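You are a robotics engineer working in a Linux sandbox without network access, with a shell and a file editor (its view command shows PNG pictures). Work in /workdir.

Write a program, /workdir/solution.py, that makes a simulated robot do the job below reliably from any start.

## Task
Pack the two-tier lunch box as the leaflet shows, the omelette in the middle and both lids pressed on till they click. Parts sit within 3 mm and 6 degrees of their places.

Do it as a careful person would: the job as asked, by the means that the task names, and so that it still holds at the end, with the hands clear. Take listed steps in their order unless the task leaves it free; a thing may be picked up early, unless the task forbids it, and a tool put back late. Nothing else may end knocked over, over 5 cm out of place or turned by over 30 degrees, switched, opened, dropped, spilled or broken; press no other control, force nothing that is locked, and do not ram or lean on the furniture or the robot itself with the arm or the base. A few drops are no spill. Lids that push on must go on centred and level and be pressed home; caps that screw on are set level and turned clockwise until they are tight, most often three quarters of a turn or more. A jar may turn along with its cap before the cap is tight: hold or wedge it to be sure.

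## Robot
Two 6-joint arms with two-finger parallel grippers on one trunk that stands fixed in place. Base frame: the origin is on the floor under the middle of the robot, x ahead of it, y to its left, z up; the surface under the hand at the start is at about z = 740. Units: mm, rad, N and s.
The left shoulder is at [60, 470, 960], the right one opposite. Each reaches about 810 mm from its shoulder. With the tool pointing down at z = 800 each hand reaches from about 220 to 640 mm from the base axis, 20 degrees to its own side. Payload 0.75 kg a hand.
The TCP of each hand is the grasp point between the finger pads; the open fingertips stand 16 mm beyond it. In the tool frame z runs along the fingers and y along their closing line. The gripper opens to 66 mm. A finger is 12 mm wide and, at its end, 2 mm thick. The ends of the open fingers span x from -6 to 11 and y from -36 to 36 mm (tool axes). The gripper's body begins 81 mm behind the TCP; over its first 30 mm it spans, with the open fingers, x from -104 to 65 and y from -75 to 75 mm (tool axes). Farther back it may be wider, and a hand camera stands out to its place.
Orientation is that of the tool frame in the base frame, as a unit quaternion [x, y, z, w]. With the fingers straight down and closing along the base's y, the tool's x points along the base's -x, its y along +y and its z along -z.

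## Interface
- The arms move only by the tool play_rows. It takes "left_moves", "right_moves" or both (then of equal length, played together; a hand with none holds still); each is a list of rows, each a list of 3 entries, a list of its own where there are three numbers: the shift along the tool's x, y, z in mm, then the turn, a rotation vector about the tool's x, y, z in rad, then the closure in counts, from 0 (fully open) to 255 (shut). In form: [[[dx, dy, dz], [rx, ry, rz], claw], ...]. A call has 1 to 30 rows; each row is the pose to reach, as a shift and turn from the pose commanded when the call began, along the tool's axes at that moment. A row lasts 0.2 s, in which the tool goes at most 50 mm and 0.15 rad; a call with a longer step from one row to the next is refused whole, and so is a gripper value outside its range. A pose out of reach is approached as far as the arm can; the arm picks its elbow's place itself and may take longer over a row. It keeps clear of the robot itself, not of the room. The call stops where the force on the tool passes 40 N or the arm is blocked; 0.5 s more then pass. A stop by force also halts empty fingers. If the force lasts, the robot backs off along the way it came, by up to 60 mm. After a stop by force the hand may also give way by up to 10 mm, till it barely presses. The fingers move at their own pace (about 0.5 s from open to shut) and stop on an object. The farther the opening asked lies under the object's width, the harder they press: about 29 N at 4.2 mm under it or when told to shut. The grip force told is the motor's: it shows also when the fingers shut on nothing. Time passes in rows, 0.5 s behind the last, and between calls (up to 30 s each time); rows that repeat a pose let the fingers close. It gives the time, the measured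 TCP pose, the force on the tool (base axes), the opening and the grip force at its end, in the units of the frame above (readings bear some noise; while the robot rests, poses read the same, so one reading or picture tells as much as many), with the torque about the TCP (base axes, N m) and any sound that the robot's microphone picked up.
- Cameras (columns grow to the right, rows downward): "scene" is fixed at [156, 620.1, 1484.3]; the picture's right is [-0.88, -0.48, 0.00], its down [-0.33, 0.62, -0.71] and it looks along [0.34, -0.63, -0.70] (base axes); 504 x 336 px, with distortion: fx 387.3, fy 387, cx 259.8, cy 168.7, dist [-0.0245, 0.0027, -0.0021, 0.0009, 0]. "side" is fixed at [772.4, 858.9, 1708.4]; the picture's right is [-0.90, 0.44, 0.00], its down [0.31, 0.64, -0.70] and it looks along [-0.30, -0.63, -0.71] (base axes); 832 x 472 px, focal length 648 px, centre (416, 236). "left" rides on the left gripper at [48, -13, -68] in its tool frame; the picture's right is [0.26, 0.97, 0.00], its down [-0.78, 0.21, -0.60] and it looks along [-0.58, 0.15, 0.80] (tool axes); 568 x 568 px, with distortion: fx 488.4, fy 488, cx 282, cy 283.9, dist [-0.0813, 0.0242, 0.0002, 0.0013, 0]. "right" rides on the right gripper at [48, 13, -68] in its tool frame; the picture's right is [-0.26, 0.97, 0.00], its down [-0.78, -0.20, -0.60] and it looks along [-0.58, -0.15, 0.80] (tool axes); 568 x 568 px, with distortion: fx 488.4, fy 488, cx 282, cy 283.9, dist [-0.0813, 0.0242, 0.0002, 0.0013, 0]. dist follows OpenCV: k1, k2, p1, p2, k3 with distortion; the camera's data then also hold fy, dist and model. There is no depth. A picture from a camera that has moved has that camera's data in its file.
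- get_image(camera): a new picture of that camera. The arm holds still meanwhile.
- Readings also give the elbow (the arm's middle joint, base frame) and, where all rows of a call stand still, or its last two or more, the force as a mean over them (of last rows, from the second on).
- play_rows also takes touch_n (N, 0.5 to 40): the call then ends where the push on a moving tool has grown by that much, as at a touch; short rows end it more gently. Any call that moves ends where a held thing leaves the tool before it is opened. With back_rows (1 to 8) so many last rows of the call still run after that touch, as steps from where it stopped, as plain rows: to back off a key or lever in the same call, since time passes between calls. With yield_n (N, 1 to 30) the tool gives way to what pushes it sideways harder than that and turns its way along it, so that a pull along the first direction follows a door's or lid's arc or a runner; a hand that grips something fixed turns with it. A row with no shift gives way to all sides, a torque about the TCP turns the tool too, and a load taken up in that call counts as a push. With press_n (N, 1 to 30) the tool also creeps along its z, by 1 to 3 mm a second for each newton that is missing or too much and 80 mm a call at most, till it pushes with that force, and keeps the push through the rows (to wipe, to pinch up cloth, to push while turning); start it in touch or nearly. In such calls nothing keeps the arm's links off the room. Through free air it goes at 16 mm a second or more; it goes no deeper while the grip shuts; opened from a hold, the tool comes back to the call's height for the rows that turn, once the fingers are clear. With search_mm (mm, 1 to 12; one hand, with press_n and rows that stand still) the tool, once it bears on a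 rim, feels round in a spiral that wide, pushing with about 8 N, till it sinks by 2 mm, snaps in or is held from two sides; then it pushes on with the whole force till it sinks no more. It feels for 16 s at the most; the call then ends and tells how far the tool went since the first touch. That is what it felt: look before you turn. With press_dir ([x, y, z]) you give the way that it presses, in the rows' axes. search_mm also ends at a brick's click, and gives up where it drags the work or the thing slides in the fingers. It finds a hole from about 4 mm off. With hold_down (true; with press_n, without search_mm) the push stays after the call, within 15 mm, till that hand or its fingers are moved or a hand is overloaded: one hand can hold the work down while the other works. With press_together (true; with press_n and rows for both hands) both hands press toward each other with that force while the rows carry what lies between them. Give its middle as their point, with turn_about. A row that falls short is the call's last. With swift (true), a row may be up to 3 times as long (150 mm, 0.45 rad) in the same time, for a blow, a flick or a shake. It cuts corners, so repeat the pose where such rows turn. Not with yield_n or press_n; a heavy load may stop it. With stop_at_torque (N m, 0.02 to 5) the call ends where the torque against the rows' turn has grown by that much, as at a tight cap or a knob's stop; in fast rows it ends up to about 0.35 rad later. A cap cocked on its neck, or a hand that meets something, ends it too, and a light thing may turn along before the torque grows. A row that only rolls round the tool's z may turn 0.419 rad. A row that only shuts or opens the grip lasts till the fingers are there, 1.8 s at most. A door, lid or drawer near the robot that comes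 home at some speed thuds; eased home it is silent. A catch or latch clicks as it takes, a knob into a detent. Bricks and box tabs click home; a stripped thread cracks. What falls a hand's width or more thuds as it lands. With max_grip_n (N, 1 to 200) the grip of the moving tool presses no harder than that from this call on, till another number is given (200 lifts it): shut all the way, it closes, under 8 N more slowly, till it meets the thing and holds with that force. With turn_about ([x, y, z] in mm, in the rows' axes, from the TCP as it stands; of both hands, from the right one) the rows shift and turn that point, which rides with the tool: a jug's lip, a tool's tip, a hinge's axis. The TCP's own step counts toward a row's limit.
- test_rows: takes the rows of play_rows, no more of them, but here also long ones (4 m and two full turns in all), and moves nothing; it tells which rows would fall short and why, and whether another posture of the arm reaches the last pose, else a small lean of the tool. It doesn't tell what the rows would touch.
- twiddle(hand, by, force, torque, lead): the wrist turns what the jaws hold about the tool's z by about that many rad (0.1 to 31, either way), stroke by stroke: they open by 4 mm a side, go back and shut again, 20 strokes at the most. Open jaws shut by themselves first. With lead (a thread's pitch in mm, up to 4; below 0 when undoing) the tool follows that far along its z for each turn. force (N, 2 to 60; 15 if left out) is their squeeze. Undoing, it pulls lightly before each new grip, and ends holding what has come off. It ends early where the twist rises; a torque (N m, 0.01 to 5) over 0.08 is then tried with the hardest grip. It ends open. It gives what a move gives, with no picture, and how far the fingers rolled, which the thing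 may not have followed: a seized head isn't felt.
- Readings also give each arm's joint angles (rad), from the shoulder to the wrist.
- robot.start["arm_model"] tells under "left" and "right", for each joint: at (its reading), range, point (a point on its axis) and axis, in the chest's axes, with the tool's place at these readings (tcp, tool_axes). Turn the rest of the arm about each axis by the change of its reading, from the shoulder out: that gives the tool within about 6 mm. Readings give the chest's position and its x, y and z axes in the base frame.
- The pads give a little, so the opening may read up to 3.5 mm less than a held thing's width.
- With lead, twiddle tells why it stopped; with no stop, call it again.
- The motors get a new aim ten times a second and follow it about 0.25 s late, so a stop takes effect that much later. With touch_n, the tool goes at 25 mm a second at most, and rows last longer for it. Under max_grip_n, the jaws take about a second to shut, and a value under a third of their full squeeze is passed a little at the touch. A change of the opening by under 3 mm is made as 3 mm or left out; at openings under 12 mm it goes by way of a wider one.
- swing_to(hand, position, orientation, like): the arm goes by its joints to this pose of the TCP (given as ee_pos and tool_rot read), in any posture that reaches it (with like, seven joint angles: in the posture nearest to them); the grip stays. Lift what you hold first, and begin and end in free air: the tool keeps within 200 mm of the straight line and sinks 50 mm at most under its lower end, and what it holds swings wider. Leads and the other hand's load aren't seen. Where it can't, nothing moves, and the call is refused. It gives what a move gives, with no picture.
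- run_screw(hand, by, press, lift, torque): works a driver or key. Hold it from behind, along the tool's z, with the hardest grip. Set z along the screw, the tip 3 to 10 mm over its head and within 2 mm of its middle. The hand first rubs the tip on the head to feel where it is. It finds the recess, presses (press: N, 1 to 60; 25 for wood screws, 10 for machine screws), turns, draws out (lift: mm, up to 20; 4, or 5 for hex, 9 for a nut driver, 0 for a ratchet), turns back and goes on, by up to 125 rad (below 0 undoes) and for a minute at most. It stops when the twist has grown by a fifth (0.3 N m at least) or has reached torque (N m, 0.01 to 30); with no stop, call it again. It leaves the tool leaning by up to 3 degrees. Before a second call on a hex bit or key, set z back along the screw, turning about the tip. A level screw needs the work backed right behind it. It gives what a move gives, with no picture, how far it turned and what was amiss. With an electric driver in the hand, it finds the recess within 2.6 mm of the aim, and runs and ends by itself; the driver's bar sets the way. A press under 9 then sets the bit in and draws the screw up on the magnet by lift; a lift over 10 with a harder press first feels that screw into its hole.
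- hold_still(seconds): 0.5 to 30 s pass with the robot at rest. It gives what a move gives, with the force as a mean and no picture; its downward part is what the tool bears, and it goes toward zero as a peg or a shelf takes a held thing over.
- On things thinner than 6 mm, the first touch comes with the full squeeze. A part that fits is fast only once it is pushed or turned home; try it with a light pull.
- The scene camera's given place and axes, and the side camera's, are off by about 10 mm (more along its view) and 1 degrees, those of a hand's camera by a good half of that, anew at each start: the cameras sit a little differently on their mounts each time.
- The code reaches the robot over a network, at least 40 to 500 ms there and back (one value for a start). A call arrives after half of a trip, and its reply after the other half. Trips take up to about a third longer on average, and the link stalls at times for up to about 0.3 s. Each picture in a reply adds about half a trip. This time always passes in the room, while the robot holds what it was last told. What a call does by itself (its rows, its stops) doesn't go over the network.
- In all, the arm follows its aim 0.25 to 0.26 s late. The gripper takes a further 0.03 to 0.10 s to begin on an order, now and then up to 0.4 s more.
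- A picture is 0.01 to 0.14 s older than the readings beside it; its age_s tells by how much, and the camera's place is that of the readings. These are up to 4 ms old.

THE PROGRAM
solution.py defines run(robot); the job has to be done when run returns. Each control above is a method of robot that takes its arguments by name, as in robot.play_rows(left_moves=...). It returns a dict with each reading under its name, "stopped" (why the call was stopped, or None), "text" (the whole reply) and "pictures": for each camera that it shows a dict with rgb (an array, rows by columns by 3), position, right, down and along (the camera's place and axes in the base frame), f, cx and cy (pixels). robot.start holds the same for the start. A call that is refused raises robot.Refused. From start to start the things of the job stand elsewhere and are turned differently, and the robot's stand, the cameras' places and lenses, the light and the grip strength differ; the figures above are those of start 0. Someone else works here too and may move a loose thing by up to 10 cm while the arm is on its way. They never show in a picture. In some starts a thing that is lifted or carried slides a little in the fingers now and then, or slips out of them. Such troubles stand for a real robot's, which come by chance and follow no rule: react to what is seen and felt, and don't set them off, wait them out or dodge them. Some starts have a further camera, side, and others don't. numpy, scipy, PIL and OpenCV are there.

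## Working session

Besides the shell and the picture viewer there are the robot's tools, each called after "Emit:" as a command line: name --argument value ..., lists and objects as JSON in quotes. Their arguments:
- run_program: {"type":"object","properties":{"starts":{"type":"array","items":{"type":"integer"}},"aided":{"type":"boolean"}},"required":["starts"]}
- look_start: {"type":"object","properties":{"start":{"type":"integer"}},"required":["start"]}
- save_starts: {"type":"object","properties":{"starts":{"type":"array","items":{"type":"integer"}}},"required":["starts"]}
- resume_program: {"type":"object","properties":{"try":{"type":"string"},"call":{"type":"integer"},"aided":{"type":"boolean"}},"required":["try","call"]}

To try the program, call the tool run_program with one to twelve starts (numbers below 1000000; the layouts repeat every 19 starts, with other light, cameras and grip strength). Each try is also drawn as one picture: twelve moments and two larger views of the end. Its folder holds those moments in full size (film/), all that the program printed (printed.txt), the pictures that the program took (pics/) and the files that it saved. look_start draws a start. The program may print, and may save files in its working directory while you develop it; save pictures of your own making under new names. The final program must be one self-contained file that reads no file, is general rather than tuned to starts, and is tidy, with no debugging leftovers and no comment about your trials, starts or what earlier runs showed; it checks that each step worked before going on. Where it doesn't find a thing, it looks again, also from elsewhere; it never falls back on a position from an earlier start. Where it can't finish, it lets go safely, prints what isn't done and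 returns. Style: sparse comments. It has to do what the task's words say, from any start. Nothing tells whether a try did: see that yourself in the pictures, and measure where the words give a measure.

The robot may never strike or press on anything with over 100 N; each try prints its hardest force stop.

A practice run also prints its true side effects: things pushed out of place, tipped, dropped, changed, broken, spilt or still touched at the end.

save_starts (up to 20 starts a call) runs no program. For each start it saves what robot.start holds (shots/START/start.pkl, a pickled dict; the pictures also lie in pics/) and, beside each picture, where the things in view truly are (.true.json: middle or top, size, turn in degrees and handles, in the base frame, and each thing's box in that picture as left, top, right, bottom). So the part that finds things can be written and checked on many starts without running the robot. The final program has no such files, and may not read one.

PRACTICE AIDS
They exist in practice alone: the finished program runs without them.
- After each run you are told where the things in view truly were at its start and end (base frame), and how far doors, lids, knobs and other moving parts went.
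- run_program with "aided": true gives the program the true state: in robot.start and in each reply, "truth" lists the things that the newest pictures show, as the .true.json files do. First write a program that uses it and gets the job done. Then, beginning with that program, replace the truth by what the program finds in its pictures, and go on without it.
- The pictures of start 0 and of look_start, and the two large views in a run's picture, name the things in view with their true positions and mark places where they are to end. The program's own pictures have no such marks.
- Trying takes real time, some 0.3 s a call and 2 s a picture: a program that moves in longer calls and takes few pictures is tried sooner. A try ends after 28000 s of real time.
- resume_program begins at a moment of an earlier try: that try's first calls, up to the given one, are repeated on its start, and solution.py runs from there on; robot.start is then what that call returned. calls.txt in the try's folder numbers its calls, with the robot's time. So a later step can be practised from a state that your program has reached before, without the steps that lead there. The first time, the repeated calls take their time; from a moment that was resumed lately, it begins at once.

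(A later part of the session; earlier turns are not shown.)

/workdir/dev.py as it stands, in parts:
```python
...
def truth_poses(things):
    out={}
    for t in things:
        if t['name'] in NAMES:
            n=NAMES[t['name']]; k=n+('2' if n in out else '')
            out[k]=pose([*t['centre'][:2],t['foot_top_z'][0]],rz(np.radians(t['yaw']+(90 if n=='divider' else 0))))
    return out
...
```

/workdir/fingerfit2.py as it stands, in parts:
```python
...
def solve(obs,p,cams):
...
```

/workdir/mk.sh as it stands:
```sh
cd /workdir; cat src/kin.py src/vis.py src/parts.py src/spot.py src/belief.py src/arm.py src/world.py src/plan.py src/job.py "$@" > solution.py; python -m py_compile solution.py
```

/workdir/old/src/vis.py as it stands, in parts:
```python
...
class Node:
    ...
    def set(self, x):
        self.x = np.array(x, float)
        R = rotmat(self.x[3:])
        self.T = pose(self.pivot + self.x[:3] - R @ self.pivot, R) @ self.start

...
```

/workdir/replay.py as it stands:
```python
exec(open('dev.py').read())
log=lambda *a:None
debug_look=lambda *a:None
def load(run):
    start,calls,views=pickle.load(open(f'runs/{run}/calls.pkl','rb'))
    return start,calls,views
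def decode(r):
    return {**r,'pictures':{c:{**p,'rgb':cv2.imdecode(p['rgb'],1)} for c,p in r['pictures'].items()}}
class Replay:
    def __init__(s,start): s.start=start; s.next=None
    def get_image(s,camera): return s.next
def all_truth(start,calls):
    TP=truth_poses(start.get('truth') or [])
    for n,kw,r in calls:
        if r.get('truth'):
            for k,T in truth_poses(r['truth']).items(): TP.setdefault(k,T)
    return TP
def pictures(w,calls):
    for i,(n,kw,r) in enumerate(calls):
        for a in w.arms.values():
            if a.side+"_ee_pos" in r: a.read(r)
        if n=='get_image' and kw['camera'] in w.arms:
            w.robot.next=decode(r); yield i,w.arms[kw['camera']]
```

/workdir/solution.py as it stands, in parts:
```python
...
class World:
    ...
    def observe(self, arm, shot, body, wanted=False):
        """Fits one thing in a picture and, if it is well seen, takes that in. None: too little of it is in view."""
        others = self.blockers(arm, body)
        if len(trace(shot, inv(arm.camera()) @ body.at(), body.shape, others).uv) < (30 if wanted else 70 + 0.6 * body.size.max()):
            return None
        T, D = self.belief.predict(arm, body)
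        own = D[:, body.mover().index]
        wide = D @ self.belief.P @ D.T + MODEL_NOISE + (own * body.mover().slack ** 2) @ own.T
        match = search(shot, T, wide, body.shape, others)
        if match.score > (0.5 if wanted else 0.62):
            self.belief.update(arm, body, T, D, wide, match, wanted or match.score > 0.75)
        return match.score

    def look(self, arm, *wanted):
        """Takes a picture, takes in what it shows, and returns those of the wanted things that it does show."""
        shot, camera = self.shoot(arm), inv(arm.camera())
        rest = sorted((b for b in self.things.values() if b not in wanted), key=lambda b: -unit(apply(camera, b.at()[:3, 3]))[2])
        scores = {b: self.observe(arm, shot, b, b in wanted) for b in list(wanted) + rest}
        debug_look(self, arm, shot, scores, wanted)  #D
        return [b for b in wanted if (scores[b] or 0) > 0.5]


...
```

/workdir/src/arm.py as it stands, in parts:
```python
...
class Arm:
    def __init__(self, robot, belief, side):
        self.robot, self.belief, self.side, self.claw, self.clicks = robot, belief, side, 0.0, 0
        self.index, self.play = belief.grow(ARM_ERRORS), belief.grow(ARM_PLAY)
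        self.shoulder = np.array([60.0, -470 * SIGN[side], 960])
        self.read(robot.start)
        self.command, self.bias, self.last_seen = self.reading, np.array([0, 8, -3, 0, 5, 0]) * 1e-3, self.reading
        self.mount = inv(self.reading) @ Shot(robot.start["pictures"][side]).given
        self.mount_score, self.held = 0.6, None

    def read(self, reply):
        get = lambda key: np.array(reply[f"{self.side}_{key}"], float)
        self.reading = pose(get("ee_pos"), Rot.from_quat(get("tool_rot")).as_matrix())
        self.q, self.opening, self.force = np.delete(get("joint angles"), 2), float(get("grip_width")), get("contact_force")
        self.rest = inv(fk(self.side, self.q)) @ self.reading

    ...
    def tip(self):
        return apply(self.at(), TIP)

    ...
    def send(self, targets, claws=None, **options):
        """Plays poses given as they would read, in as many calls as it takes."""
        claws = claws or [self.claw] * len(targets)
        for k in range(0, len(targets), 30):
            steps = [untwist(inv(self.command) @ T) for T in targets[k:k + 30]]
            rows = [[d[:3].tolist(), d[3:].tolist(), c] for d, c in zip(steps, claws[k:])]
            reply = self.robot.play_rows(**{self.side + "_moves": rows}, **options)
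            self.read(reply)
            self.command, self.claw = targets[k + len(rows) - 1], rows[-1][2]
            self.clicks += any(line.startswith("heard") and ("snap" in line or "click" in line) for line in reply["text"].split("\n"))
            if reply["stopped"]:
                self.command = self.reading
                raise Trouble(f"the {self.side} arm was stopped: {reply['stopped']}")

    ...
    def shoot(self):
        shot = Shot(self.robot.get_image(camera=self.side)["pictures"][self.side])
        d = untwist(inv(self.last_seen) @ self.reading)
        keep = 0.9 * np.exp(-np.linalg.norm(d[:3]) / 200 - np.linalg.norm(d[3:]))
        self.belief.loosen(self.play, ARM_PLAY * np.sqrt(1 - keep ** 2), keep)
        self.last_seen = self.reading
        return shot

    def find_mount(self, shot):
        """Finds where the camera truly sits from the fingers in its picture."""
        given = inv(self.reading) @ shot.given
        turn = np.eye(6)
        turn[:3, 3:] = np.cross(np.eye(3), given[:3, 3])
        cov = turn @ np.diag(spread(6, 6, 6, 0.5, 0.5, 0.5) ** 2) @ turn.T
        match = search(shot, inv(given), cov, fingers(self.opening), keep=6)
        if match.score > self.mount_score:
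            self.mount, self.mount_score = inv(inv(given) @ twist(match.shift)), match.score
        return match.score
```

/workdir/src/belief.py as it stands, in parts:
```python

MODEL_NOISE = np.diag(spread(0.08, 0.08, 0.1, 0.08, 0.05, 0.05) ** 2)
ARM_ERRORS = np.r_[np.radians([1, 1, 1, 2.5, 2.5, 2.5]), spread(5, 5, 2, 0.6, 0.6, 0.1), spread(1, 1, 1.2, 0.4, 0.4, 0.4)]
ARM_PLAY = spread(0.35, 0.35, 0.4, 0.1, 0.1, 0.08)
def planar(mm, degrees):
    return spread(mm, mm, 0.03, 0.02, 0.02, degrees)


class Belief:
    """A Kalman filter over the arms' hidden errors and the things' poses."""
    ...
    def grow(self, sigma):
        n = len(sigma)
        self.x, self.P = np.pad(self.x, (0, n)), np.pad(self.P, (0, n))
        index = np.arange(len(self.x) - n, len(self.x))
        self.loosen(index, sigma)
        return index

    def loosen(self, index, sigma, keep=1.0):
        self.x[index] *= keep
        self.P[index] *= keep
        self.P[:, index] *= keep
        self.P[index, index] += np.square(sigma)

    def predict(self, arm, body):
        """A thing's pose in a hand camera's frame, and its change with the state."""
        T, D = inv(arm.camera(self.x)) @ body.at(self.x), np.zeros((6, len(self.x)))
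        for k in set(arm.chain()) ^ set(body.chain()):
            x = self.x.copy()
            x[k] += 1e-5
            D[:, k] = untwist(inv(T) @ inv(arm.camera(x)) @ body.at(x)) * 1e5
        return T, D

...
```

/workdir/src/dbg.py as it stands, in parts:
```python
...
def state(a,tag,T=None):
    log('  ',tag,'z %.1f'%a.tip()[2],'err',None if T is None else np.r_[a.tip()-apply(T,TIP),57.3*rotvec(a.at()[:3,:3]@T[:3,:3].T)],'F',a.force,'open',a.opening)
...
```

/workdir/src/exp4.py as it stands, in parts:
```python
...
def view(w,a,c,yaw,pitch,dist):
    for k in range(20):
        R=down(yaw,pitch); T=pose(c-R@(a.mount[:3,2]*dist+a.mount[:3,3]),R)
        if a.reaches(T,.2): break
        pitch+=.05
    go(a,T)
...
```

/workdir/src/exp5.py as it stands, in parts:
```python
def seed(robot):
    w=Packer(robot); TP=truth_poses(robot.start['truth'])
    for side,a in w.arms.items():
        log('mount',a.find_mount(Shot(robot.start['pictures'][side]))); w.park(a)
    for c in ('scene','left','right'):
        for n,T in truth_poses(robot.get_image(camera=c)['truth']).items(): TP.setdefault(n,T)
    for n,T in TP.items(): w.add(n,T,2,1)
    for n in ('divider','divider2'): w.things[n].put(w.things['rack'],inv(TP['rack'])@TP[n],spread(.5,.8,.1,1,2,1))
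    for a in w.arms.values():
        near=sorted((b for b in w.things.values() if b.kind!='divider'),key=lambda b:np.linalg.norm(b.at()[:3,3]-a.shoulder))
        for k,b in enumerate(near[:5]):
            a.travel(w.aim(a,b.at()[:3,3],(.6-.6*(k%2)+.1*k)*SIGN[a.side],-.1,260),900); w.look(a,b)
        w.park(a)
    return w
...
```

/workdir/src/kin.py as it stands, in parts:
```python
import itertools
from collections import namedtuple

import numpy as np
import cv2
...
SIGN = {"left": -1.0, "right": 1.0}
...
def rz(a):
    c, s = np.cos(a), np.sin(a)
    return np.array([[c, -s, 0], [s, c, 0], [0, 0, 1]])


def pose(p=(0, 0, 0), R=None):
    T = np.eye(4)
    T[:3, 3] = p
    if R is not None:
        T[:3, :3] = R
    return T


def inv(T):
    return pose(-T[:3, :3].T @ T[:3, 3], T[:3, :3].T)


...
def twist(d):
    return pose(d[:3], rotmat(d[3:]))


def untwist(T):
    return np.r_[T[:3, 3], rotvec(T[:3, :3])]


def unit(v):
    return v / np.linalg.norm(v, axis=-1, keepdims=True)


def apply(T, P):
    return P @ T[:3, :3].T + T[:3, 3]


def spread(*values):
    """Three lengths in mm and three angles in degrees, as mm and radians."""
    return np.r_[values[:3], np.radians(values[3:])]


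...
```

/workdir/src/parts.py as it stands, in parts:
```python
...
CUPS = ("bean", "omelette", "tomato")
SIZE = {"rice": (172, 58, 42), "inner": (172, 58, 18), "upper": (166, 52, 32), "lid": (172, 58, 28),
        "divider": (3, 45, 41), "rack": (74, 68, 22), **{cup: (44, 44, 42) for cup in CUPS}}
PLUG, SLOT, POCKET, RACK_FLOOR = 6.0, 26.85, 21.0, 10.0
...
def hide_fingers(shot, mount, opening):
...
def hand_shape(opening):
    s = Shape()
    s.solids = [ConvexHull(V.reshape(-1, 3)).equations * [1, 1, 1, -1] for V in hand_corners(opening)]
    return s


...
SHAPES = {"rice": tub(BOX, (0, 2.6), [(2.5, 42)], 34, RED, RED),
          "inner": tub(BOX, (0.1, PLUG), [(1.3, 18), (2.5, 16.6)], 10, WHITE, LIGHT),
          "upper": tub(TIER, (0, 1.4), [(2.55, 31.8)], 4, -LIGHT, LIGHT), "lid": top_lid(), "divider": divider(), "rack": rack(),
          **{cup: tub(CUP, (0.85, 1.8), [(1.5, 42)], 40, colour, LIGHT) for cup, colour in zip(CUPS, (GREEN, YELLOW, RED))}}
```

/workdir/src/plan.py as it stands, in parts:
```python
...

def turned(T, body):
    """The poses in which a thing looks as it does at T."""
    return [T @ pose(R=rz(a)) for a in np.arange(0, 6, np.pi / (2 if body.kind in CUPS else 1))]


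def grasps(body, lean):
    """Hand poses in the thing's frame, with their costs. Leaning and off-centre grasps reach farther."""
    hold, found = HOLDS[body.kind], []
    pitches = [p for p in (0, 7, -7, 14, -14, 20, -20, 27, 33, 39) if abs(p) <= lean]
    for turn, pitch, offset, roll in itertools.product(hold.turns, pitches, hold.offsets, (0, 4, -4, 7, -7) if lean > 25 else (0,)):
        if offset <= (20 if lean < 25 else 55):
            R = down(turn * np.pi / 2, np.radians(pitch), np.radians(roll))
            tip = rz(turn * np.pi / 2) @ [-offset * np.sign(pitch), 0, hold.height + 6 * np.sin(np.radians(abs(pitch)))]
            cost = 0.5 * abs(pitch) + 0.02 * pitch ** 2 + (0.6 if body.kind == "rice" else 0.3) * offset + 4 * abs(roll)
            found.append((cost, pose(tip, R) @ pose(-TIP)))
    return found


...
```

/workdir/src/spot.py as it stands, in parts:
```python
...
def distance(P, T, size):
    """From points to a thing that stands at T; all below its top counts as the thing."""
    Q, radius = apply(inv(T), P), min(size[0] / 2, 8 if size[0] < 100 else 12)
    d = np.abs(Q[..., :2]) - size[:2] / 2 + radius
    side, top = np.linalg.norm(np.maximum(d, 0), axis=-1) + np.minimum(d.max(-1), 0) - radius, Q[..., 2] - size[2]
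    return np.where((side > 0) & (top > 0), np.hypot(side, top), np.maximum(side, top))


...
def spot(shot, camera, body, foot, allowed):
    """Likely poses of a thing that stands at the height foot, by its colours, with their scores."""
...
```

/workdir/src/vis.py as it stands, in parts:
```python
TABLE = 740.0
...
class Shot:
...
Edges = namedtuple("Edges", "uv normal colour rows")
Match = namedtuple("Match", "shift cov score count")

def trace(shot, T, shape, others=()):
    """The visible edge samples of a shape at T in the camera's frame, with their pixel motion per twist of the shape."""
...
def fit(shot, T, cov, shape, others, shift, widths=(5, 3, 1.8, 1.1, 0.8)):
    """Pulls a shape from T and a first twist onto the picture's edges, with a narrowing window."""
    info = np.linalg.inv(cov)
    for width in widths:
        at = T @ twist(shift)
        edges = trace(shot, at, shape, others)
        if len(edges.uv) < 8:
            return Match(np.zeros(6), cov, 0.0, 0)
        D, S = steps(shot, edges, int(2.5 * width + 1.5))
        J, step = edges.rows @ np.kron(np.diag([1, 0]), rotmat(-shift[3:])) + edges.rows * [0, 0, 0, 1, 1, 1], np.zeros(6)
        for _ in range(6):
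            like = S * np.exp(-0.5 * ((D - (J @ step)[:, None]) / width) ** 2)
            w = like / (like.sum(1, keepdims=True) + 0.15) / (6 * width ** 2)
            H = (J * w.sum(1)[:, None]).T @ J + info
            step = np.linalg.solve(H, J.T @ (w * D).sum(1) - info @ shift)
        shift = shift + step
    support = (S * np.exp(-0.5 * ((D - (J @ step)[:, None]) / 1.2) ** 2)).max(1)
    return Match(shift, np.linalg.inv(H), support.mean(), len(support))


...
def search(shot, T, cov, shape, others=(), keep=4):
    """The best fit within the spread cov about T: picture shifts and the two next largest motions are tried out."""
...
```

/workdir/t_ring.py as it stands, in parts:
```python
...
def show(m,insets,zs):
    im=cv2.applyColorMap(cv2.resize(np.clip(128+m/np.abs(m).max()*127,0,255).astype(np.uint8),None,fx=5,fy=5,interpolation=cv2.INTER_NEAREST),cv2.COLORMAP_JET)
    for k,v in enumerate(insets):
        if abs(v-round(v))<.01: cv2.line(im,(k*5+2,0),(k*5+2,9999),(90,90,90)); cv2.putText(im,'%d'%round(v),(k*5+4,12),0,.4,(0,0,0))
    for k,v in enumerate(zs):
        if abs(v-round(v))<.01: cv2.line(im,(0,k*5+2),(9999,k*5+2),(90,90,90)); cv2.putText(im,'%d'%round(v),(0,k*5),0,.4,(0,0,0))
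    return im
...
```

```bash
cd /workdir && cp -r src old/src_v3 && python - <<'EOF'
s=open('src/belief.py').read()
a=s.index('    def predict(')
s=s[:a]+'''    def predict(self, arm, body, x):
        """A thing's pose in a hand camera's frame, and its change with the state."""
        T, D = inv(arm.camera(x)) @ body.at(x), np.zeros((6, len(x)))
        for k in set(arm.chain()) ^ set(body.chain()):
            near = x + 1e-5 * (np.arange(len(x)) == k)
            D[:, k] = untwist(inv(T) @ inv(arm.camera(near)) @ body.at(near)) * 1e5
        return T, D

    def update(self, arm, body, match, gate=25.0):
        """Takes in a match, unless it is too great a surprise."""
        x = self.x
        for _ in range(4):
            T, D = self.predict(arm, body, x)
            off = untwist(inv(T) @ match.pose)
            miss = off - D @ (self.x - x)
            cov = D @ self.P @ D.T + MODEL_NOISE
            post = np.linalg.inv(np.linalg.inv(cov) + match.info)
            step = post @ (match.pull + match.info @ miss)
            gain = self.P @ D.T @ np.linalg.inv(cov)
            x = self.x + gain @ step
            if (np.abs(off) < spread(1, 1, 1, 1, 1, 1)).all():
                break
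        if step @ np.linalg.solve(cov, step) + (miss - step) @ match.info @ (miss - step) > gate:
            return False
        self.x, self.P = x, self.P - gain @ (cov - post) @ gain.T
        self.P = (self.P + self.P.T) / 2
        return True


class Body:
    """A thing whose pose is told from its parent: the room (None), another thing or the hand that holds it."""

    def __init__(self, belief, name):
        self.belief, self.name, self.kind = belief, name, name.rstrip("12")
        self.shape, self.size = SHAPES[self.kind], np.array(SIZE[self.kind], float)
        self.index, self.merit, self.home = belief.grow(np.ones(6)), 0.0, None
        self.lay(pose([0, 0, TABLE]), 1, 1)

    def put(self, parent, base, sigma, slack=None, pivot=np.eye(4)):
        """Slack is how far it may move unseen; without slack it only moves with its parent."""
        self.parent, self.base, self.slack, self.pivot = parent, base, slack, pivot
        self.belief.loosen(self.index, sigma, 0.0)

    def lay(self, T, mm, degrees):
        self.put(None, pose([*T[:2, 3], TABLE], rz(heading(T))), planar(mm, degrees), planar(2, 2))

    def local(self, x=None):
        return self.base @ self.pivot @ twist((self.belief.x if x is None else x)[self.index]) @ inv(self.pivot)

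    def at(self, x=None):
        return self.local(x) if self.parent is None else self.parent.at(x) @ self.local(x)

    def chain(self):
        return list(self.index) + (self.parent.chain() if self.parent else [])

    def mover(self):
        return self.parent.mover() if self.slack is None else self

    def known(self):
        return self.mover().merit > 0
'''
open('src/belief.py','w').write(s)

s=open('src/kin.py').read()
s=s.replace('''def unit(v):''','''def heading(T):
    return np.arctan2(T[1, 0], T[0, 0])


def unit(v):''')
open('src/kin.py','w').write(s)

s=open('src/vis.py').read()
s=s.replace('Match = namedtuple("Match", "shift cov score count")','Match = namedtuple("Match", "score count shift pose info pull", defaults=(0.0, 0, np.zeros(6), None, None, None))')
s=s.replace('return Match(np.zeros(6), cov, 0.0, 0)','return Match()')
s=s.replace('return Match(shift, np.linalg.inv(H), support.mean(), len(support))','return Match(support.mean(), len(support), shift, T @ twist(shift), H - info, info @ shift)')
open('src/vis.py','w').write(s)

s=open('src/arm.py').read()
s=s.replace('self.mount_score, self.held = 0.6, None','self.mount_score, self.held, self.mate = 0.6, None, None')
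s=s.replace('''            self.read(reply)
            self.command, self.claw''','''            self.read(reply)
            self.mate.read(reply)
            self.command, self.claw''')
s=s.replace('inv(inv(given) @ twist(match.shift)), match.score','inv(match.pose), match.score')
s=s.replace('''        self.last_seen = self.reading
        return shot
''','''        self.last_seen = self.reading
        if self.mount_score < 0.85 and self.opening > 65 and self.tip()[2] > TABLE + 200:
            self.find_mount(shot)
        hide_fingers(shot, self.mount, self.opening)
        return shot
''')
s=s.replace('''        self.mount = inv(self.reading) @ Shot(robot.start["pictures"][side]).given
        self.mount_score, self.held, self.mate = 0.6, None, None
''','''        shot = Shot(robot.start["pictures"][side])
        self.mount, self.mount_score, self.held, self.mate = inv(self.reading) @ shot.given, 0.6, None, None
        self.find_mount(shot)
''')
s=s.replace('''match.score
        return match.score
''','''match.score
''')
open('src/arm.py','w').write(s)
EOF
cat > src/world.py <<'EOF'


NAMES = ("rice", "lid", "inner", "upper", "rack", "divider1", "divider2") + CUPS
SIGHT = {"inner": 0.74, "rice": 0.58, "upper": 0.58}


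def turned(T, body):
    """The poses in which a thing looks much as it does at T."""
    return [T @ pose(R=rz(a)) for a in np.arange(0, 6, np.pi / (2 if abs(body.size[0] - body.size[1]) < 10 else 1))]


class World:
    def __init__(self, robot):
        self.belief = Belief()
        self.arms = [Arm(robot, self.belief, side) for side in SIGN]
        self.arms[0].mate, self.arms[1].mate = self.arms[::-1]
        self.things = {name: Body(self.belief, name) for name in NAMES}
        for name, x in (("divider1", POCKET), ("divider2", -POCKET)):
            self.things[name].put(self.things["rack"], pose([x, 0, RACK_FLOOR]), spread(0.5, 0.8, 0.1, 1, 2, 1))

    def scene(self):
        return {b: b.at() for b in self.things.values() if b.known()}

    def blockers(self, arm, body, scene):
        camera = arm.camera()
        reach = np.linalg.norm(scene[body][:3, 3] - camera[:3, 3]) + 180
        views = [(inv(T) @ camera, b.shape) for b, T in scene.items() if b is not body]
        views.append((inv(arm.mate.at()) @ camera, hand_shape(arm.mate.opening)))
        return [(back, shape) for back, shape in views if np.linalg.norm(back[:3, 3]) < reach]

    def observe(self, arm, shot, body, wanted=False):
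        """Fits one thing in a picture and, if it is well seen, takes that in. None: too little of it is in view."""
        others, mover = self.blockers(arm, body, self.scene()), body.mover()
        if len(trace(shot, inv(arm.camera()) @ body.at(), body.shape, others).uv) < (30 if wanted else 70 + 0.6 * body.size.max()):
            return None
        T, D = self.belief.predict(arm, body, self.belief.x)
        own = D[:, mover.index] * mover.slack
        match = search(shot, T, D @ self.belief.P @ D.T + MODEL_NOISE + own @ own.T, body.shape, others)
        if match.score > (0.5 if wanted else 0.62) and not self.belief.update(arm, body, match):
            if wanted or match.score > 0.75:
                self.belief.loosen(mover.index, mover.slack)
                if not self.belief.update(arm, body, match, 50):
                    return 0.0
        return match.score

    def look(self, arm, *wanted):
        """Takes a picture, takes in what it shows, and returns those of the wanted things that it does show."""
        shot, camera = arm.shoot(), inv(arm.camera())
        rest = sorted((b for b in self.scene() if b not in wanted), key=lambda b: -unit(apply(camera, b.at()[:3, 3]))[2])
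        scores = {b: self.observe(arm, shot, b, b in wanted) for b in list(wanted) + rest}
        debug_look(self, arm, shot, scores, wanted)  #D
        return [b for b in wanted if (scores[b] or 0) > 0.5]

    def judge(self, arm, shot, lead, group, T):
        """How well a group of things fits a picture with its lead near T, and the lead's match."""
        camera = arm.camera()
        scene = lambda T: {**self.scene(), **{b: T @ inv(lead.at()) @ b.at() for b in group}}
        window = spread(5, 5, 12, 3, 3, 5 if lead.size[0] > 100 else 12)
        match = search(shot, inv(camera) @ T, np.diag(window ** 2), lead.shape, self.blockers(arm, lead, scene(T)))
        if match.score < SIGHT.get(lead.kind, 0.61) or match.count < 60 + 0.5 * lead.size[0]:
            return 0.0, match
        there = scene(camera @ match.pose)
        rest = [search(shot, inv(camera) @ there[b], np.diag(spread(1.5, 1.5, 1.5, 2, 2, 2) ** 2), b.shape, self.blockers(arm, b, there))
                for b in group if b is not lead]
        backing = np.average([m.score for m in rest], weights=[m.count + 1 for m in rest]) if rest else match.score
        return (match.score + backing) / 2 * (backing > 0.5), match

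    def locate(self, arm, shot, root):
        """Seeks a thing that stands on the table, with all that is on it, anywhere in a picture."""
        group = [b for b in self.things.values() if b.mover() is root]
        lead = max(group, key=lambda b: (b.kind != "divider", b.at()[2, 3] + b.size[2]))
        allowed = (FIELD[..., 0] > 215) & (FIELD[..., 0] < 730)
        for b, T in self.scene().items():
            allowed &= b in group or b.parent is not None or distance(FIELD, T, b.size) > 8
        merit, match = 0.0, None
        for colour, T in spot(shot, arm.camera(), lead, lead.at()[2, 3], allowed):
            turns = sorted(turned(T, lead), key=lambda P: -np.cos(heading(P) - heading(lead.at())))
            for k, P in enumerate(turns if len(group) > 1 else turns[:1]):
                edges, found = self.judge(arm, shot, lead, group, P)
                log('   spot', lead.name, fmt(P)[[0, 1, 5]], '%.2f %.2f %.2f' % (colour, edges, found.score), found.count)  #D
                if edges and edges + 0.3 * colour - 0.03 * bool(k) > merit:
                    merit, match = edges + 0.3 * colour - 0.03 * bool(k), found
        if match and not (root.known() and self.belief.update(arm, lead, match)) and merit > root.merit - 0.03:
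            root.lay(arm.camera() @ match.pose @ inv(lead.at()) @ root.at(), 100, 30)
            root.merit = merit * self.belief.update(arm, lead, match, 60)
            log('   new', root.name, fmt(root.at())[[0, 1, 5]], root.merit)  #D
        elif match:
            root.merit = max(root.merit, merit)
EOF
python - <<'EOF'
s=open('/workdir/src/plan.py').read()
a=s.index('def turned('); b=s.index('def grasps(')
open('/workdir/src/plan.py','w').write(s[:a]+s[b:])
s=open('/workdir/replay.py').read()
s=s.replace('w.arms.values()','w.arms').replace("kw['camera'] in w.arms","kw['camera'] in SIGN").replace("w.arms[kw['camera']]","w.arms[kw['camera']=='right']")
open('/workdir/replay.py','w').write(s)
EOF
cat > t_find.py <<'EOF'
exec(open('replay.py').read())
fmt=lambda T: untwist(T)*[1,1,1,57.3,57.3,57.3]
V='-v' in sys.argv
for s in [int(a) for a in sys.argv[1:] if a.isdigit()]:
    news=[]
    def log(*a):
        if V: print(*a)
        if a[0].strip()=='new': news.append(a[1])
    start,calls,_=load(f'009_start{s}'); w=World(Replay(start)); TP=all_truth(start,calls); t0=time.time()
    for i,a in pictures(w,calls):
        shot=a.shoot(); log('pic',i)
        for b in w.things.values():
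            if b.parent is None: w.locate(a,shot,b)
    names=[n for n in NAMES if n in TP] if False else [n for n,b in w.things.items() if n in TP and b.known()]
    A=np.array([w.things[n].at()[:2,3] for n in names]); B=np.array([TP[n][:2,3] for n in names])
    M,_=cv2.estimateAffinePartial2D(A,B,method=cv2.LMEDS); r=np.linalg.norm(A@M[:,:2].T+M[:,2]-B,axis=1); ang=np.arctan2(M[1,0],M[0,0])
    per=lambda n:90 if n in CUPS else 180
    dy=[(np.degrees(heading(w.things[n].at())+ang-heading(TP[n]))+per(n)/2)%per(n)-per(n)/2 for n in names]
    print(s,'%.0fs'%(time.time()-t0),'missing',[n for n,b in w.things.items() if not b.known()],'re',len(news)-8,'abs',np.abs(A-B).max().round(1),'scale %.3f'%np.hypot(*M[:,0]),'res',r.max().round(1),'yaw',np.abs(dy).max().round(1),'merit',np.array([w.things[n].merit for n in names]))
EOF
sed -i 's/^NAMES=/TNAMES=/; s/t\[.name.\] in NAMES/t["name"] in TNAMES/; s/n=NAMES\[/n=TNAMES[/' dev.py
export OMP_NUM_THREADS=1 OPENBLAS_NUM_THREADS=1; python t_find.py 19 20 21 22 23 & python t_find.py 24 25 26 27 28; wait
```

```text
Traceback (most recent call last):
  File "/workdir/t_find.py", line 10, in <module>
    for i,a in pictures(w,calls):
               ~~~~~~~~^^^^^^^^^
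  File "<string>", line 23, in pictures
AttributeError: 'World' object has no attribute 'robot'
Traceback (most recent call last):
  File "/workdir/t_find.py", line 10, in <module>
    for i,a in pictures(w,calls):
               ~~~~~~~~^^^^^^^^^
  File "<string>", line 23, in pictures
AttributeError: 'World' object has no attribute 'robot'
```

```bash
cd /workdir && sed -i 's/w.robot.next=/w.arms[0].robot.next=/' replay.py; export OMP_NUM_THREADS=1 OPENBLAS_NUM_THREADS=1; python t_find.py 19 20 21 22 23 & python t_find.py 24 25 26 27 28; wait
```

```text
19 36s missing ['upper'] re 1 abs 7.4 scale 0.997 res 0.6 yaw 0.5 merit [0.92 1.03 1.21 1.1  0.   1.02 1.1  1.03]
20 37s missing [] re 0 abs 6.5 scale 0.997 res 0.7 yaw 0.3 merit [0.96 1.1  1.22 1.12 1.04 0.   1.05 1.11 1.03]
21 32s missing [] re 4 abs 6.5 scale 0.998 res 10.2 yaw 1.8 merit [0.97 1.16 1.19 1.   1.04 0.   1.   1.14 1.09]
22 31s missing [] re 0 abs 39.1 scale 0.996 res 41.5 yaw 1.1 merit [1.02 1.14 1.19 1.06 1.1  0.   1.05 1.17 1.06]
23 32s missing [] re 1 abs 10.3 scale 0.997 res 0.9 yaw 0.5 merit [0.96 1.11 1.2  1.02 1.09 0.   1.05 1.14 1.  ]
24 38s missing [] re 0 abs 34.0 scale 0.998 res 42.4 yaw 0.5 merit [0.92 1.13 1.17 1.04 1.1  0.   1.03 1.17 1.02]
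25 36s missing [] re 0 abs 43.8 scale 0.997 res 42.6 yaw 0.7 merit [0.97 1.09 1.14 0.95 1.05 0.   1.02 1.11 1.  ]
26 31s missing [] re 0 abs 4.4 scale 0.997 res 0.8 yaw 0.7 merit [0.98 1.11 1.18 0.94 1.07 0.   1.03 1.1  0.96]
27 33s missing [] re 0 abs 6.1 scale 0.994 res 1.1 yaw 0.2 merit [0.98 1.14 1.18 1.1  1.07 0.   1.   1.06 1.02]
28 33s missing [] re 2 abs 3.1 scale 0.997 res 1.4 yaw 1.8 merit [0.86 1.11 1.17 0.97 1.08 0.   1.04 1.13 0.97]
```

```bash
cd /workdir && export OMP_NUM_THREADS=1 OPENBLAS_NUM_THREADS=1; (python t_find.py 19 -v | grep -E "pic|upper|new" > /tmp/a) & python t_find.py 21 -v | grep -vE " 0.00 0.[0-4]" > /tmp/b; wait; cat /tmp/a; cat /tmp/b
```

```text
pic 3
   new inner [495.31 113.6   -2.25] 1.1923337442033006
   spot upper [515.   309.    72.01] 0.87 0.81 0.81 330
   new upper [519.7  312.66  76.25] 1.0696871306891023
   new rack [372.94 267.02  89.98] 1.077897717030557
pic 5
   spot upper [518.   303.    78.01] 0.96 0.87 0.87 252
   new upper [522.06 303.32  77.16] 0.0
pic 7
   new rice [553.71 -37.83  53.62] 0.8880655027713908
pic 9
   new bean [389.06 -13.99  16.13] 1.023801057477789
   new omelette [ 351.17 -129.09   -3.84] 1.0611043021605688
pic 12
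   new lid [ 433.46 -304.41  -44.4 ] 1.0275563889453336
   new tomato [ 564.49 -190.68  -31.62] 1.0322915560578516
pic 14
pic 16
pic 18
19 32s missing ['upper'] re 1 abs 7.4 scale 0.997 res 0.6 yaw 0.5 merit [0.92 1.03 1.21 1.1  0.   1.02 1.1  1.03]
pic 3
   spot inner [608. 117.   0.] 0.73 0.84 0.84 193
   new inner [623.98 105.35  -1.35] 1.063503922252031
   spot upper [569.   246.   -78.01] 0.86 0.74 0.74 331
   new upper [570.17 249.34 -79.25] 0.9953328001649333
   spot omelette [533.  27. -24.] 0.90 0.73 0.73 189
   new omelette [529.42  18.27  -8.73] 0.9997858915081455
pic 5
   spot upper [563.   240.   -78.01] 0.95 0.00 0.57 312
pic 7
   spot inner [623.  96.   0.] 0.83 0.91 0.91 199
   new inner [619.73  92.62  -0.69] 1.1644549701206042
   spot bean [ 674. -258.   30.] 0.76 0.00 0.54 132
   spot bean [ 701. -285.  -36.] 0.75 0.71 0.71 142
   new bean [ 705.61 -288.39  -20.86] 0.9381062404660976
   spot omelette [527.   9.   0.] 0.95 0.78 0.78 188
   new omelette [523.18   9.79  -5.56] 1.0605953553502516
pic 9
   spot omelette [527.  18. -12.] 0.90 0.73 0.73 188
   spot omelette [491.  27. -18.] 0.75 0.70 0.70 178
   spot tomato [ 401. -126.   24.] 0.81 0.70 0.70 176
   new tomato [ 399.3  -124.45   24.  ] 0.9442133388880454
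pic 12
   spot rice [ 536. -108.  -42.] 0.70 0.74 0.74 357
   new rice [ 541.4  -102.18  -43.95] 0.9442692156013651
   spot lid [ 470. -249.    6.] 0.82 0.80 0.80 378
   new lid [ 472.72 -249.69    8.34] 1.0503862508170174
   spot bean [ 659. -243.    0.] 0.84 0.64 0.64 111
   spot tomato [ 416. -105.   24.] 0.73 0.77 0.77 160
pic 14
   spot lid [ 482. -288.    6.] 0.84 0.71 0.71 366
   spot bean [ 689. -282.  -18.] 0.90 0.73 0.73 176
   new bean [ 689.45 -284.59  -19.48] 0.9956391390139614
pic 16
   spot rice [ 551. -135.  -42.] 0.72 0.75 0.75 353
   spot lid [ 473. -273.    0.] 0.67 0.96 0.96 226
   spot inner [620. 102.   0.] 0.78 0.95 0.95 260
   new inner [614.26  99.83  -0.58] 1.1865113228429438
   spot omelette [518.  15. -24.] 0.93 0.86 0.86 188
   spot tomato [ 404. -114.   24.] 0.76 0.86 0.86 112
pic 18
   spot inner [578. 102.   0.] 0.69 0.88 0.88 193
   spot rack [413. 138.  24.] 0.75 0.00 0.73 136
   spot rack [413. 138. -66.] 0.75 0.85 0.87 145
   spot rack [413.   138.   114.01] 0.75 0.85 0.87 145
   spot rack [ 413.    138.   -156.01] 0.75 0.00 0.73 136
   new rack [413.48 143.51 120.  ] 1.0399803601895103
   spot omelette [524.  18.  12.] 0.90 0.79 0.79 188
   spot omelette [491.   0.  36.] 0.73 0.65 0.65 188
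   spot tomato [ 404. -111.   24.] 0.83 0.77 0.77 177
21 31s missing [] re 4 abs 6.5 scale 0.998 res 10.2 yaw 1.8 merit [0.97 1.16 1.19 1.   1.04 0.   1.   1.14 1.09]
```

```bash
cd /workdir && python - <<'EOF'
s=open('src/belief.py').read()
s=s.replace('''MODEL_NOISE = np.diag(spread(0.08, 0.08, 0.1, 0.08, 0.05, 0.05) ** 2)
''','''FINE, ROUGH = (np.diag(s ** 2) for s in (spread(0.08, 0.08, 0.1, 0.08, 0.05, 0.05), spread(0.5, 0.5, 0.5, 1.5, 1.5, 0.5)))
''')
s=s.replace('def update(self, arm, body, match, gate=25.0):','def update(self, arm, body, match, noise, gate=25.0):')
s=s.replace('cov = D @ self.P @ D.T + MODEL_NOISE','cov = D @ self.P @ D.T + noise + np.outer(ray, ray)')
s=s.replace('''        x = self.x
        for _ in range(4):''','''        x, ray = self.x, np.r_[inv(match.pose)[:3, 3] * 0.35 / body.size.max() * (3 if noise is ROUGH else 1) * match.pose[2, 3] / 400, 0, 0, 0]
        for _ in range(4):''')
s=s.replace('''        if step @ np.linalg.solve(cov, step) + (miss - step) @ match.info @ (miss - step) > gate:''','''        log('    chi', body.name, '%.1f' % (step @ np.linalg.solve(cov, step) + (miss - step) @ match.info @ (miss - step)), (miss * [1, 1, 1, 57.3, 57.3, 57.3]).round(1))  #D
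        if step @ np.linalg.solve(cov, step) + (miss - step) @ match.info @ (miss - step) > gate:''')
open('src/belief.py','w').write(s)
s=open('src/world.py').read()
s=s.replace('MODEL_NOISE','FINE').replace('update(arm, body, match)','update(arm, body, match, FINE)').replace('update(arm, body, match, 50)','update(arm, body, match, FINE, 50)')
s=s.replace('update(arm, lead, match)','update(arm, lead, match, ROUGH)').replace('update(arm, lead, match, 60)','update(arm, lead, match, ROUGH, 60)')
open('src/world.py','w').write(s)
s=open('t_find.py').read()
s=s.replace("news=[]","news=[]; chis=[]").replace("        if a[0].strip()=='new'","        if a[0].strip()=='chi': chis.append((float(a[2]),a[1],a[3]))\n        if a[0].strip()=='new'")
s=s.replace("names=[n for n in NAMES if n in TP] if False else [n for n,b in w.things.items() if n in TP and b.known()]","names=[n for n,b in w.things.items() if n in TP and b.known() and b.kind!='divider']")
s=s.replace(",'merit',np.array([w.things[n].merit for n in names]))",",'chi med',np.median([c[0] for c in chis]),sorted(chis,key=lambda c:-c[0])[:2])")
open('t_find.py','w').write(s)
EOF
export OMP_NUM_THREADS=1 OPENBLAS_NUM_THREADS=1; python t_find.py 19 20 21 22 23 & python t_find.py 24 25 26 27 28; wait
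```

```text
19 33s missing [] re 1 abs 6.4 scale 0.998 res 4.2 yaw 0.7 chi med 1.0 [(25.9, 'upper', array([-6.3, -6.2, -6.4, -8.5, -1.9, -0.1])), (23.4, 'upper', array([-0.1, -0. , -6.5, -8.4, -1.8, -0.1]))]
20 33s missing [] re 0 abs 6.1 scale 0.998 res 0.5 yaw 0.4 chi med 0.8 [(3.9, 'bean', array([ 0.1, -2.5, -4.6, -1.5, -0.3,  0.2])), (3.4, 'tomato', array([ 1.2, -2.2, -4.6,  0. ,  0.7, -0.1]))]
21 32s missing [] re 0 abs 4.4 scale 0.997 res 0.9 yaw 2.2 chi med 1.9 [(16.2, 'bean', array([ 2.1,  7.4, -3.2,  1.5,  1.3,  1.1])), (12.2, 'bean', array([-27. ,  47.4,  18.8,   1.7,  -0.7,  13.1]))]
22 31s missing [] re 0 abs 8.1 scale 0.998 res 0.7 yaw 1.0 chi med 1.2 [(3.2, 'upper', array([-11. ,   3.8,   0.9,  -1.7,  -0.4,   0.1])), (2.1, 'bean', array([ 1.1, -1.9, -9.1,  1. ,  0.2,  1. ]))]
23 32s missing [] re 0 abs 8.6 scale 0.997 res 0.8 yaw 0.7 chi med 0.6499999999999999 [(7.1, 'upper', array([-2.9,  9.6,  1.5,  4.4, -0.8,  0.8])), (3.1, 'bean', array([ 2.3, -1.1, -5.6,  0.8, -0.7,  1.6]))]
24 34s missing [] re 0 abs 4.4 scale 0.998 res 0.5 yaw 1.1 chi med 0.3 [(5.3, 'lid', array([-20.9, -18. ,  -3.8,  -1.5,   5.2,  -3.1])), (2.0, 'lid', array([ 5.7,  1.4, -1.7, -0.3,  1.3,  0.6]))]
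25 33s missing [] re 0 abs 8.4 scale 0.998 res 0.8 yaw 0.7 chi med 1.1 [(6.2, 'inner', array([-1.2, -8.8, -1.4, -4.8, -1.5,  0.3])), (4.5, 'tomato', array([ 16.5, -34.6,  -6.4,  -1.6,   1.7,  -5.6]))]
26 33s missing [] re 0 abs 5.4 scale 0.997 res 1.3 yaw 0.9 chi med 1.2 [(14.0, 'bean', array([ 3.3, -3.4, -6.1, -2.4,  0.7, -3.8])), (11.1, 'lid', array([ 0.6,  0.7, -6.7,  3.5, -2.4, -0.3]))]
27 35s missing [] re 0 abs 5.7 scale 0.996 res 2.5 yaw 0.3 chi med 1.2000000000000002 [(6.8, 'omelette', array([ 3.9, -0.6, -4.7, -1. , -0.4, -4.6])), (5.6, 'lid', array([ 0. , -0. ,  4.7, -0.9,  0.8,  0. ]))]
28 33s missing [] re 0 abs 1.3 scale 0.998 res 1.2 yaw 0.6 chi med 0.7 [(6.6, 'bean', array([ 1. ,  2.1, -7. ,  1.6,  1. ,  2.7])), (3.4, 'lid', array([-0.9, -1.3, -1.7, -2.4,  1. , -0. ]))]
```

```bash
cd /workdir && python - <<'EOF'
s=open('src/world.py').read()
s=s.replace('''        window = spread(5, 5, 12, 3, 3, 5 if lead.size[0] > 100 else 12)
''','''        D = self.belief.predict(arm, SimpleNamespace(at=lambda x: T, chain=list), self.belief.x)[1]
        window = np.sqrt(np.diag(D @ self.belief.P @ D.T)) * [0, 0, 1, 1, 1, 0] + spread(5, 5, 2, 0.4, 0.4, 5 if lead.size[0] > 100 else 12)
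''')
open('src/world.py','w').write(s)
s=open('src/kin.py').read()
s=s.replace('from collections import namedtuple\n','from collections import namedtuple\nfrom types import SimpleNamespace\n')
open('src/kin.py','w').write(s)
EOF
export OMP_NUM_THREADS=1 OPENBLAS_NUM_THREADS=1; python t_find.py 19 20 21 22 23 | cut -c1-150 & python t_find.py 24 25 26 27 28 | cut -c1-150; wait
```

```text
24 30s missing [] re 0 abs 4.5 scale 0.998 res 0.6 yaw 0.8 chi med 0.3 [(5.2, 'lid', array([-21.2, -17.9,  -3.9,  -1.5,   5.2,  -3. ])), (1.7, 'lid', 
25 30s missing [] re 0 abs 8.3 scale 0.998 res 0.7 yaw 0.7 chi med 1.2 [(4.6, 'tomato', array([ 16.6, -35.1,  -6.1,  -1.4,   1.2,  -6.1])), (4.2, 'inn
26 30s missing [] re 0 abs 5.1 scale 0.998 res 1.1 yaw 0.9 chi med 1.2 [(4.8, 'upper', array([-0. , -0. ,  2.9,  3.7,  0.8, -0. ])), (2.7, 'bean', arr
27 32s missing [] re 0 abs 5.7 scale 0.994 res 1.5 yaw 0.4 chi med 0.7 [(4.2, 'inner', array([  8.9, -14. ,   3.8,   0.4,  -0. ,   0.2])), (3.0, 'uppe
28 32s missing [] re 0 abs 1.9 scale 0.999 res 1.0 yaw 0.8 chi med 0.7 [(3.2, 'lid', array([-0.9, -1.2, -1.3, -1.7,  0.7, -0.1])), (2.5, 'bean', array
19 30s missing [] re 0 abs 5.6 scale 0.998 res 0.6 yaw 0.8 chi med 0.8500000000000001 [(3.2, 'omelette', array([ 2.3, -3.3, -3.4, -0.4, -0.9,  0.8])),
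20 32s missing [] re 0 abs 6.2 scale 0.995 res 1.0 yaw 0.4 chi med 1.5499999999999998 [(15.7, 'upper', array([ 0.8,  3.2, -2.3,  5. , -0.9,  0.1])), (
21 31s missing [] re 0 abs 3.7 scale 0.998 res 1.0 yaw 1.7 chi med 1.6 [(10.8, 'bean', array([-20.6,  50.3,  12.9,   0.6,   0.3,  11.7])), (8.1, 'bean
22 30s missing [] re 0 abs 7.4 scale 0.998 res 0.6 yaw 1.2 chi med 0.7 [(2.9, 'upper', array([-11.3,   4. ,   0.8,  -1. ,  -0.3,  -0.3])), (1.5, 'lid'
23 30s missing [] re 0 abs 8.9 scale 0.996 res 0.9 yaw 0.9 chi med 0.6 [(6.9, 'bean', array([ 2. ,  1.4, -3. ,  1.3,  0.2,  2.8])), (6.0, 'upper', arr
```

```bash
cd /workdir && for s in 9 12; do grep -E "fetch|gripped" runs/008_start$s/log.txt | awk '/fetch/{n=$3;next}{printf "%s:%s ", n, $NF}'; echo; done; grep -E "look.*divider2?\*" runs/008_start9/log.txt | cut -c1-100 | head -12; grep -h ">>" runs/00[5-8]*/log.txt | sed -E 's/^\[[0-9]+\] +//' | cut -c1-170 | sort | uniq -c | sort -rn | head
```

```text
rice:57.7 inner:57.4 upper:51.3 divider:2.3 divider2:2.3 bean:43.5 omelette:43.5 tomato:43.5 lid:57.4 
rice:57.8 inner:57.5 upper:51.0 divider:1.9 divider2:1.9 bean:43.5 omelette:43.5 tomato:43.5 lid:57.5 
[158] look left divider*:0.89 divider2:0.85  | divider true [334.0, 248.0, 770.0] -152.0 tilt 0 d [-
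[160] look left divider*:0.85 divider2:0.81  | divider true [334.0, 248.0, 770.0] -152.0 tilt 0 d [-
[167] look left divider*:0.59 divider2:0.80  | divider true [334.0, 249.0, 795.0] -152.0 tilt 1 d [-
[171] look left divider*:0.53 upper:0.63  | divider true [298.0, 2.0, 857.0] 89.0 tilt 3 d [-0.2  0.
[172] look right rice*:0.93 divider*:0.87 upper:0.77 tomato:0.74  | rice true [322.0, -1.0, 761.0] 0
[174] look left divider*:0.56  | divider true [297.0, 3.0, 845.0] 89.0 tilt 2 d [0.1 0.5 0.8]
[175] look right rice*:0.92 divider*:0.81 upper:0.77 tomato:0.73  | rice true [322.0, -1.0, 761.0] 0
[184] look left divider*:0.42  | divider true [296.0, 0.0, 811.0] 89.0 tilt 1 d [-0.3  0.6  0.1]
[185] look right rice*:0.91 divider*:0.80 upper:0.74 tomato:0.73  | rice true [322.0, 1.0, 761.0] -1
[189] look left divider*:0.91 rice*:0.53 tomato:0.78 upper:0.69  | rice true [322.0, 1.0, 761.0] -1.
[190] look right divider*:0.88 rice*:0.91 upper:0.75 divider2:0.82 rack:0.92 tomato:0.73  | rice tru
[194] look left divider2*:0.88  | divider2 true [354.0, 211.0, 770.0] -152.0 tilt 0 d [-0.8  0.4  0.
     22 >> None ["left joints allow a turn about the tool's z of: [4.363, -1.571]"]
     14 >> None ["left joints allow a turn about the tool's z of: [3.142, -2.793]"]
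      4 >> None ['heard: snap']
      2 >> None ["right joints allow a turn about the tool's z of: [2.443, -3.491]"]
      2 >> None ["left joints allow a turn about the tool's z of: [3.491, -2.443]"]
      1 >> None ["right joints allow a turn about the tool's z of: [3.142, -2.967]"]
      1 >> None ["right joints allow a turn about the tool's z of: [2.967, -2.967]"]
      1 >> None ["right joints allow a turn about the tool's z of: [2.269, -3.665]"]
      1 >> None ["left joints allow a turn about the tool's z of: [4.363, -1.571]", 'heard: snap']
      1 >> None ["left joints allow a turn about the tool's z of: [3.316, -2.618]"]
```

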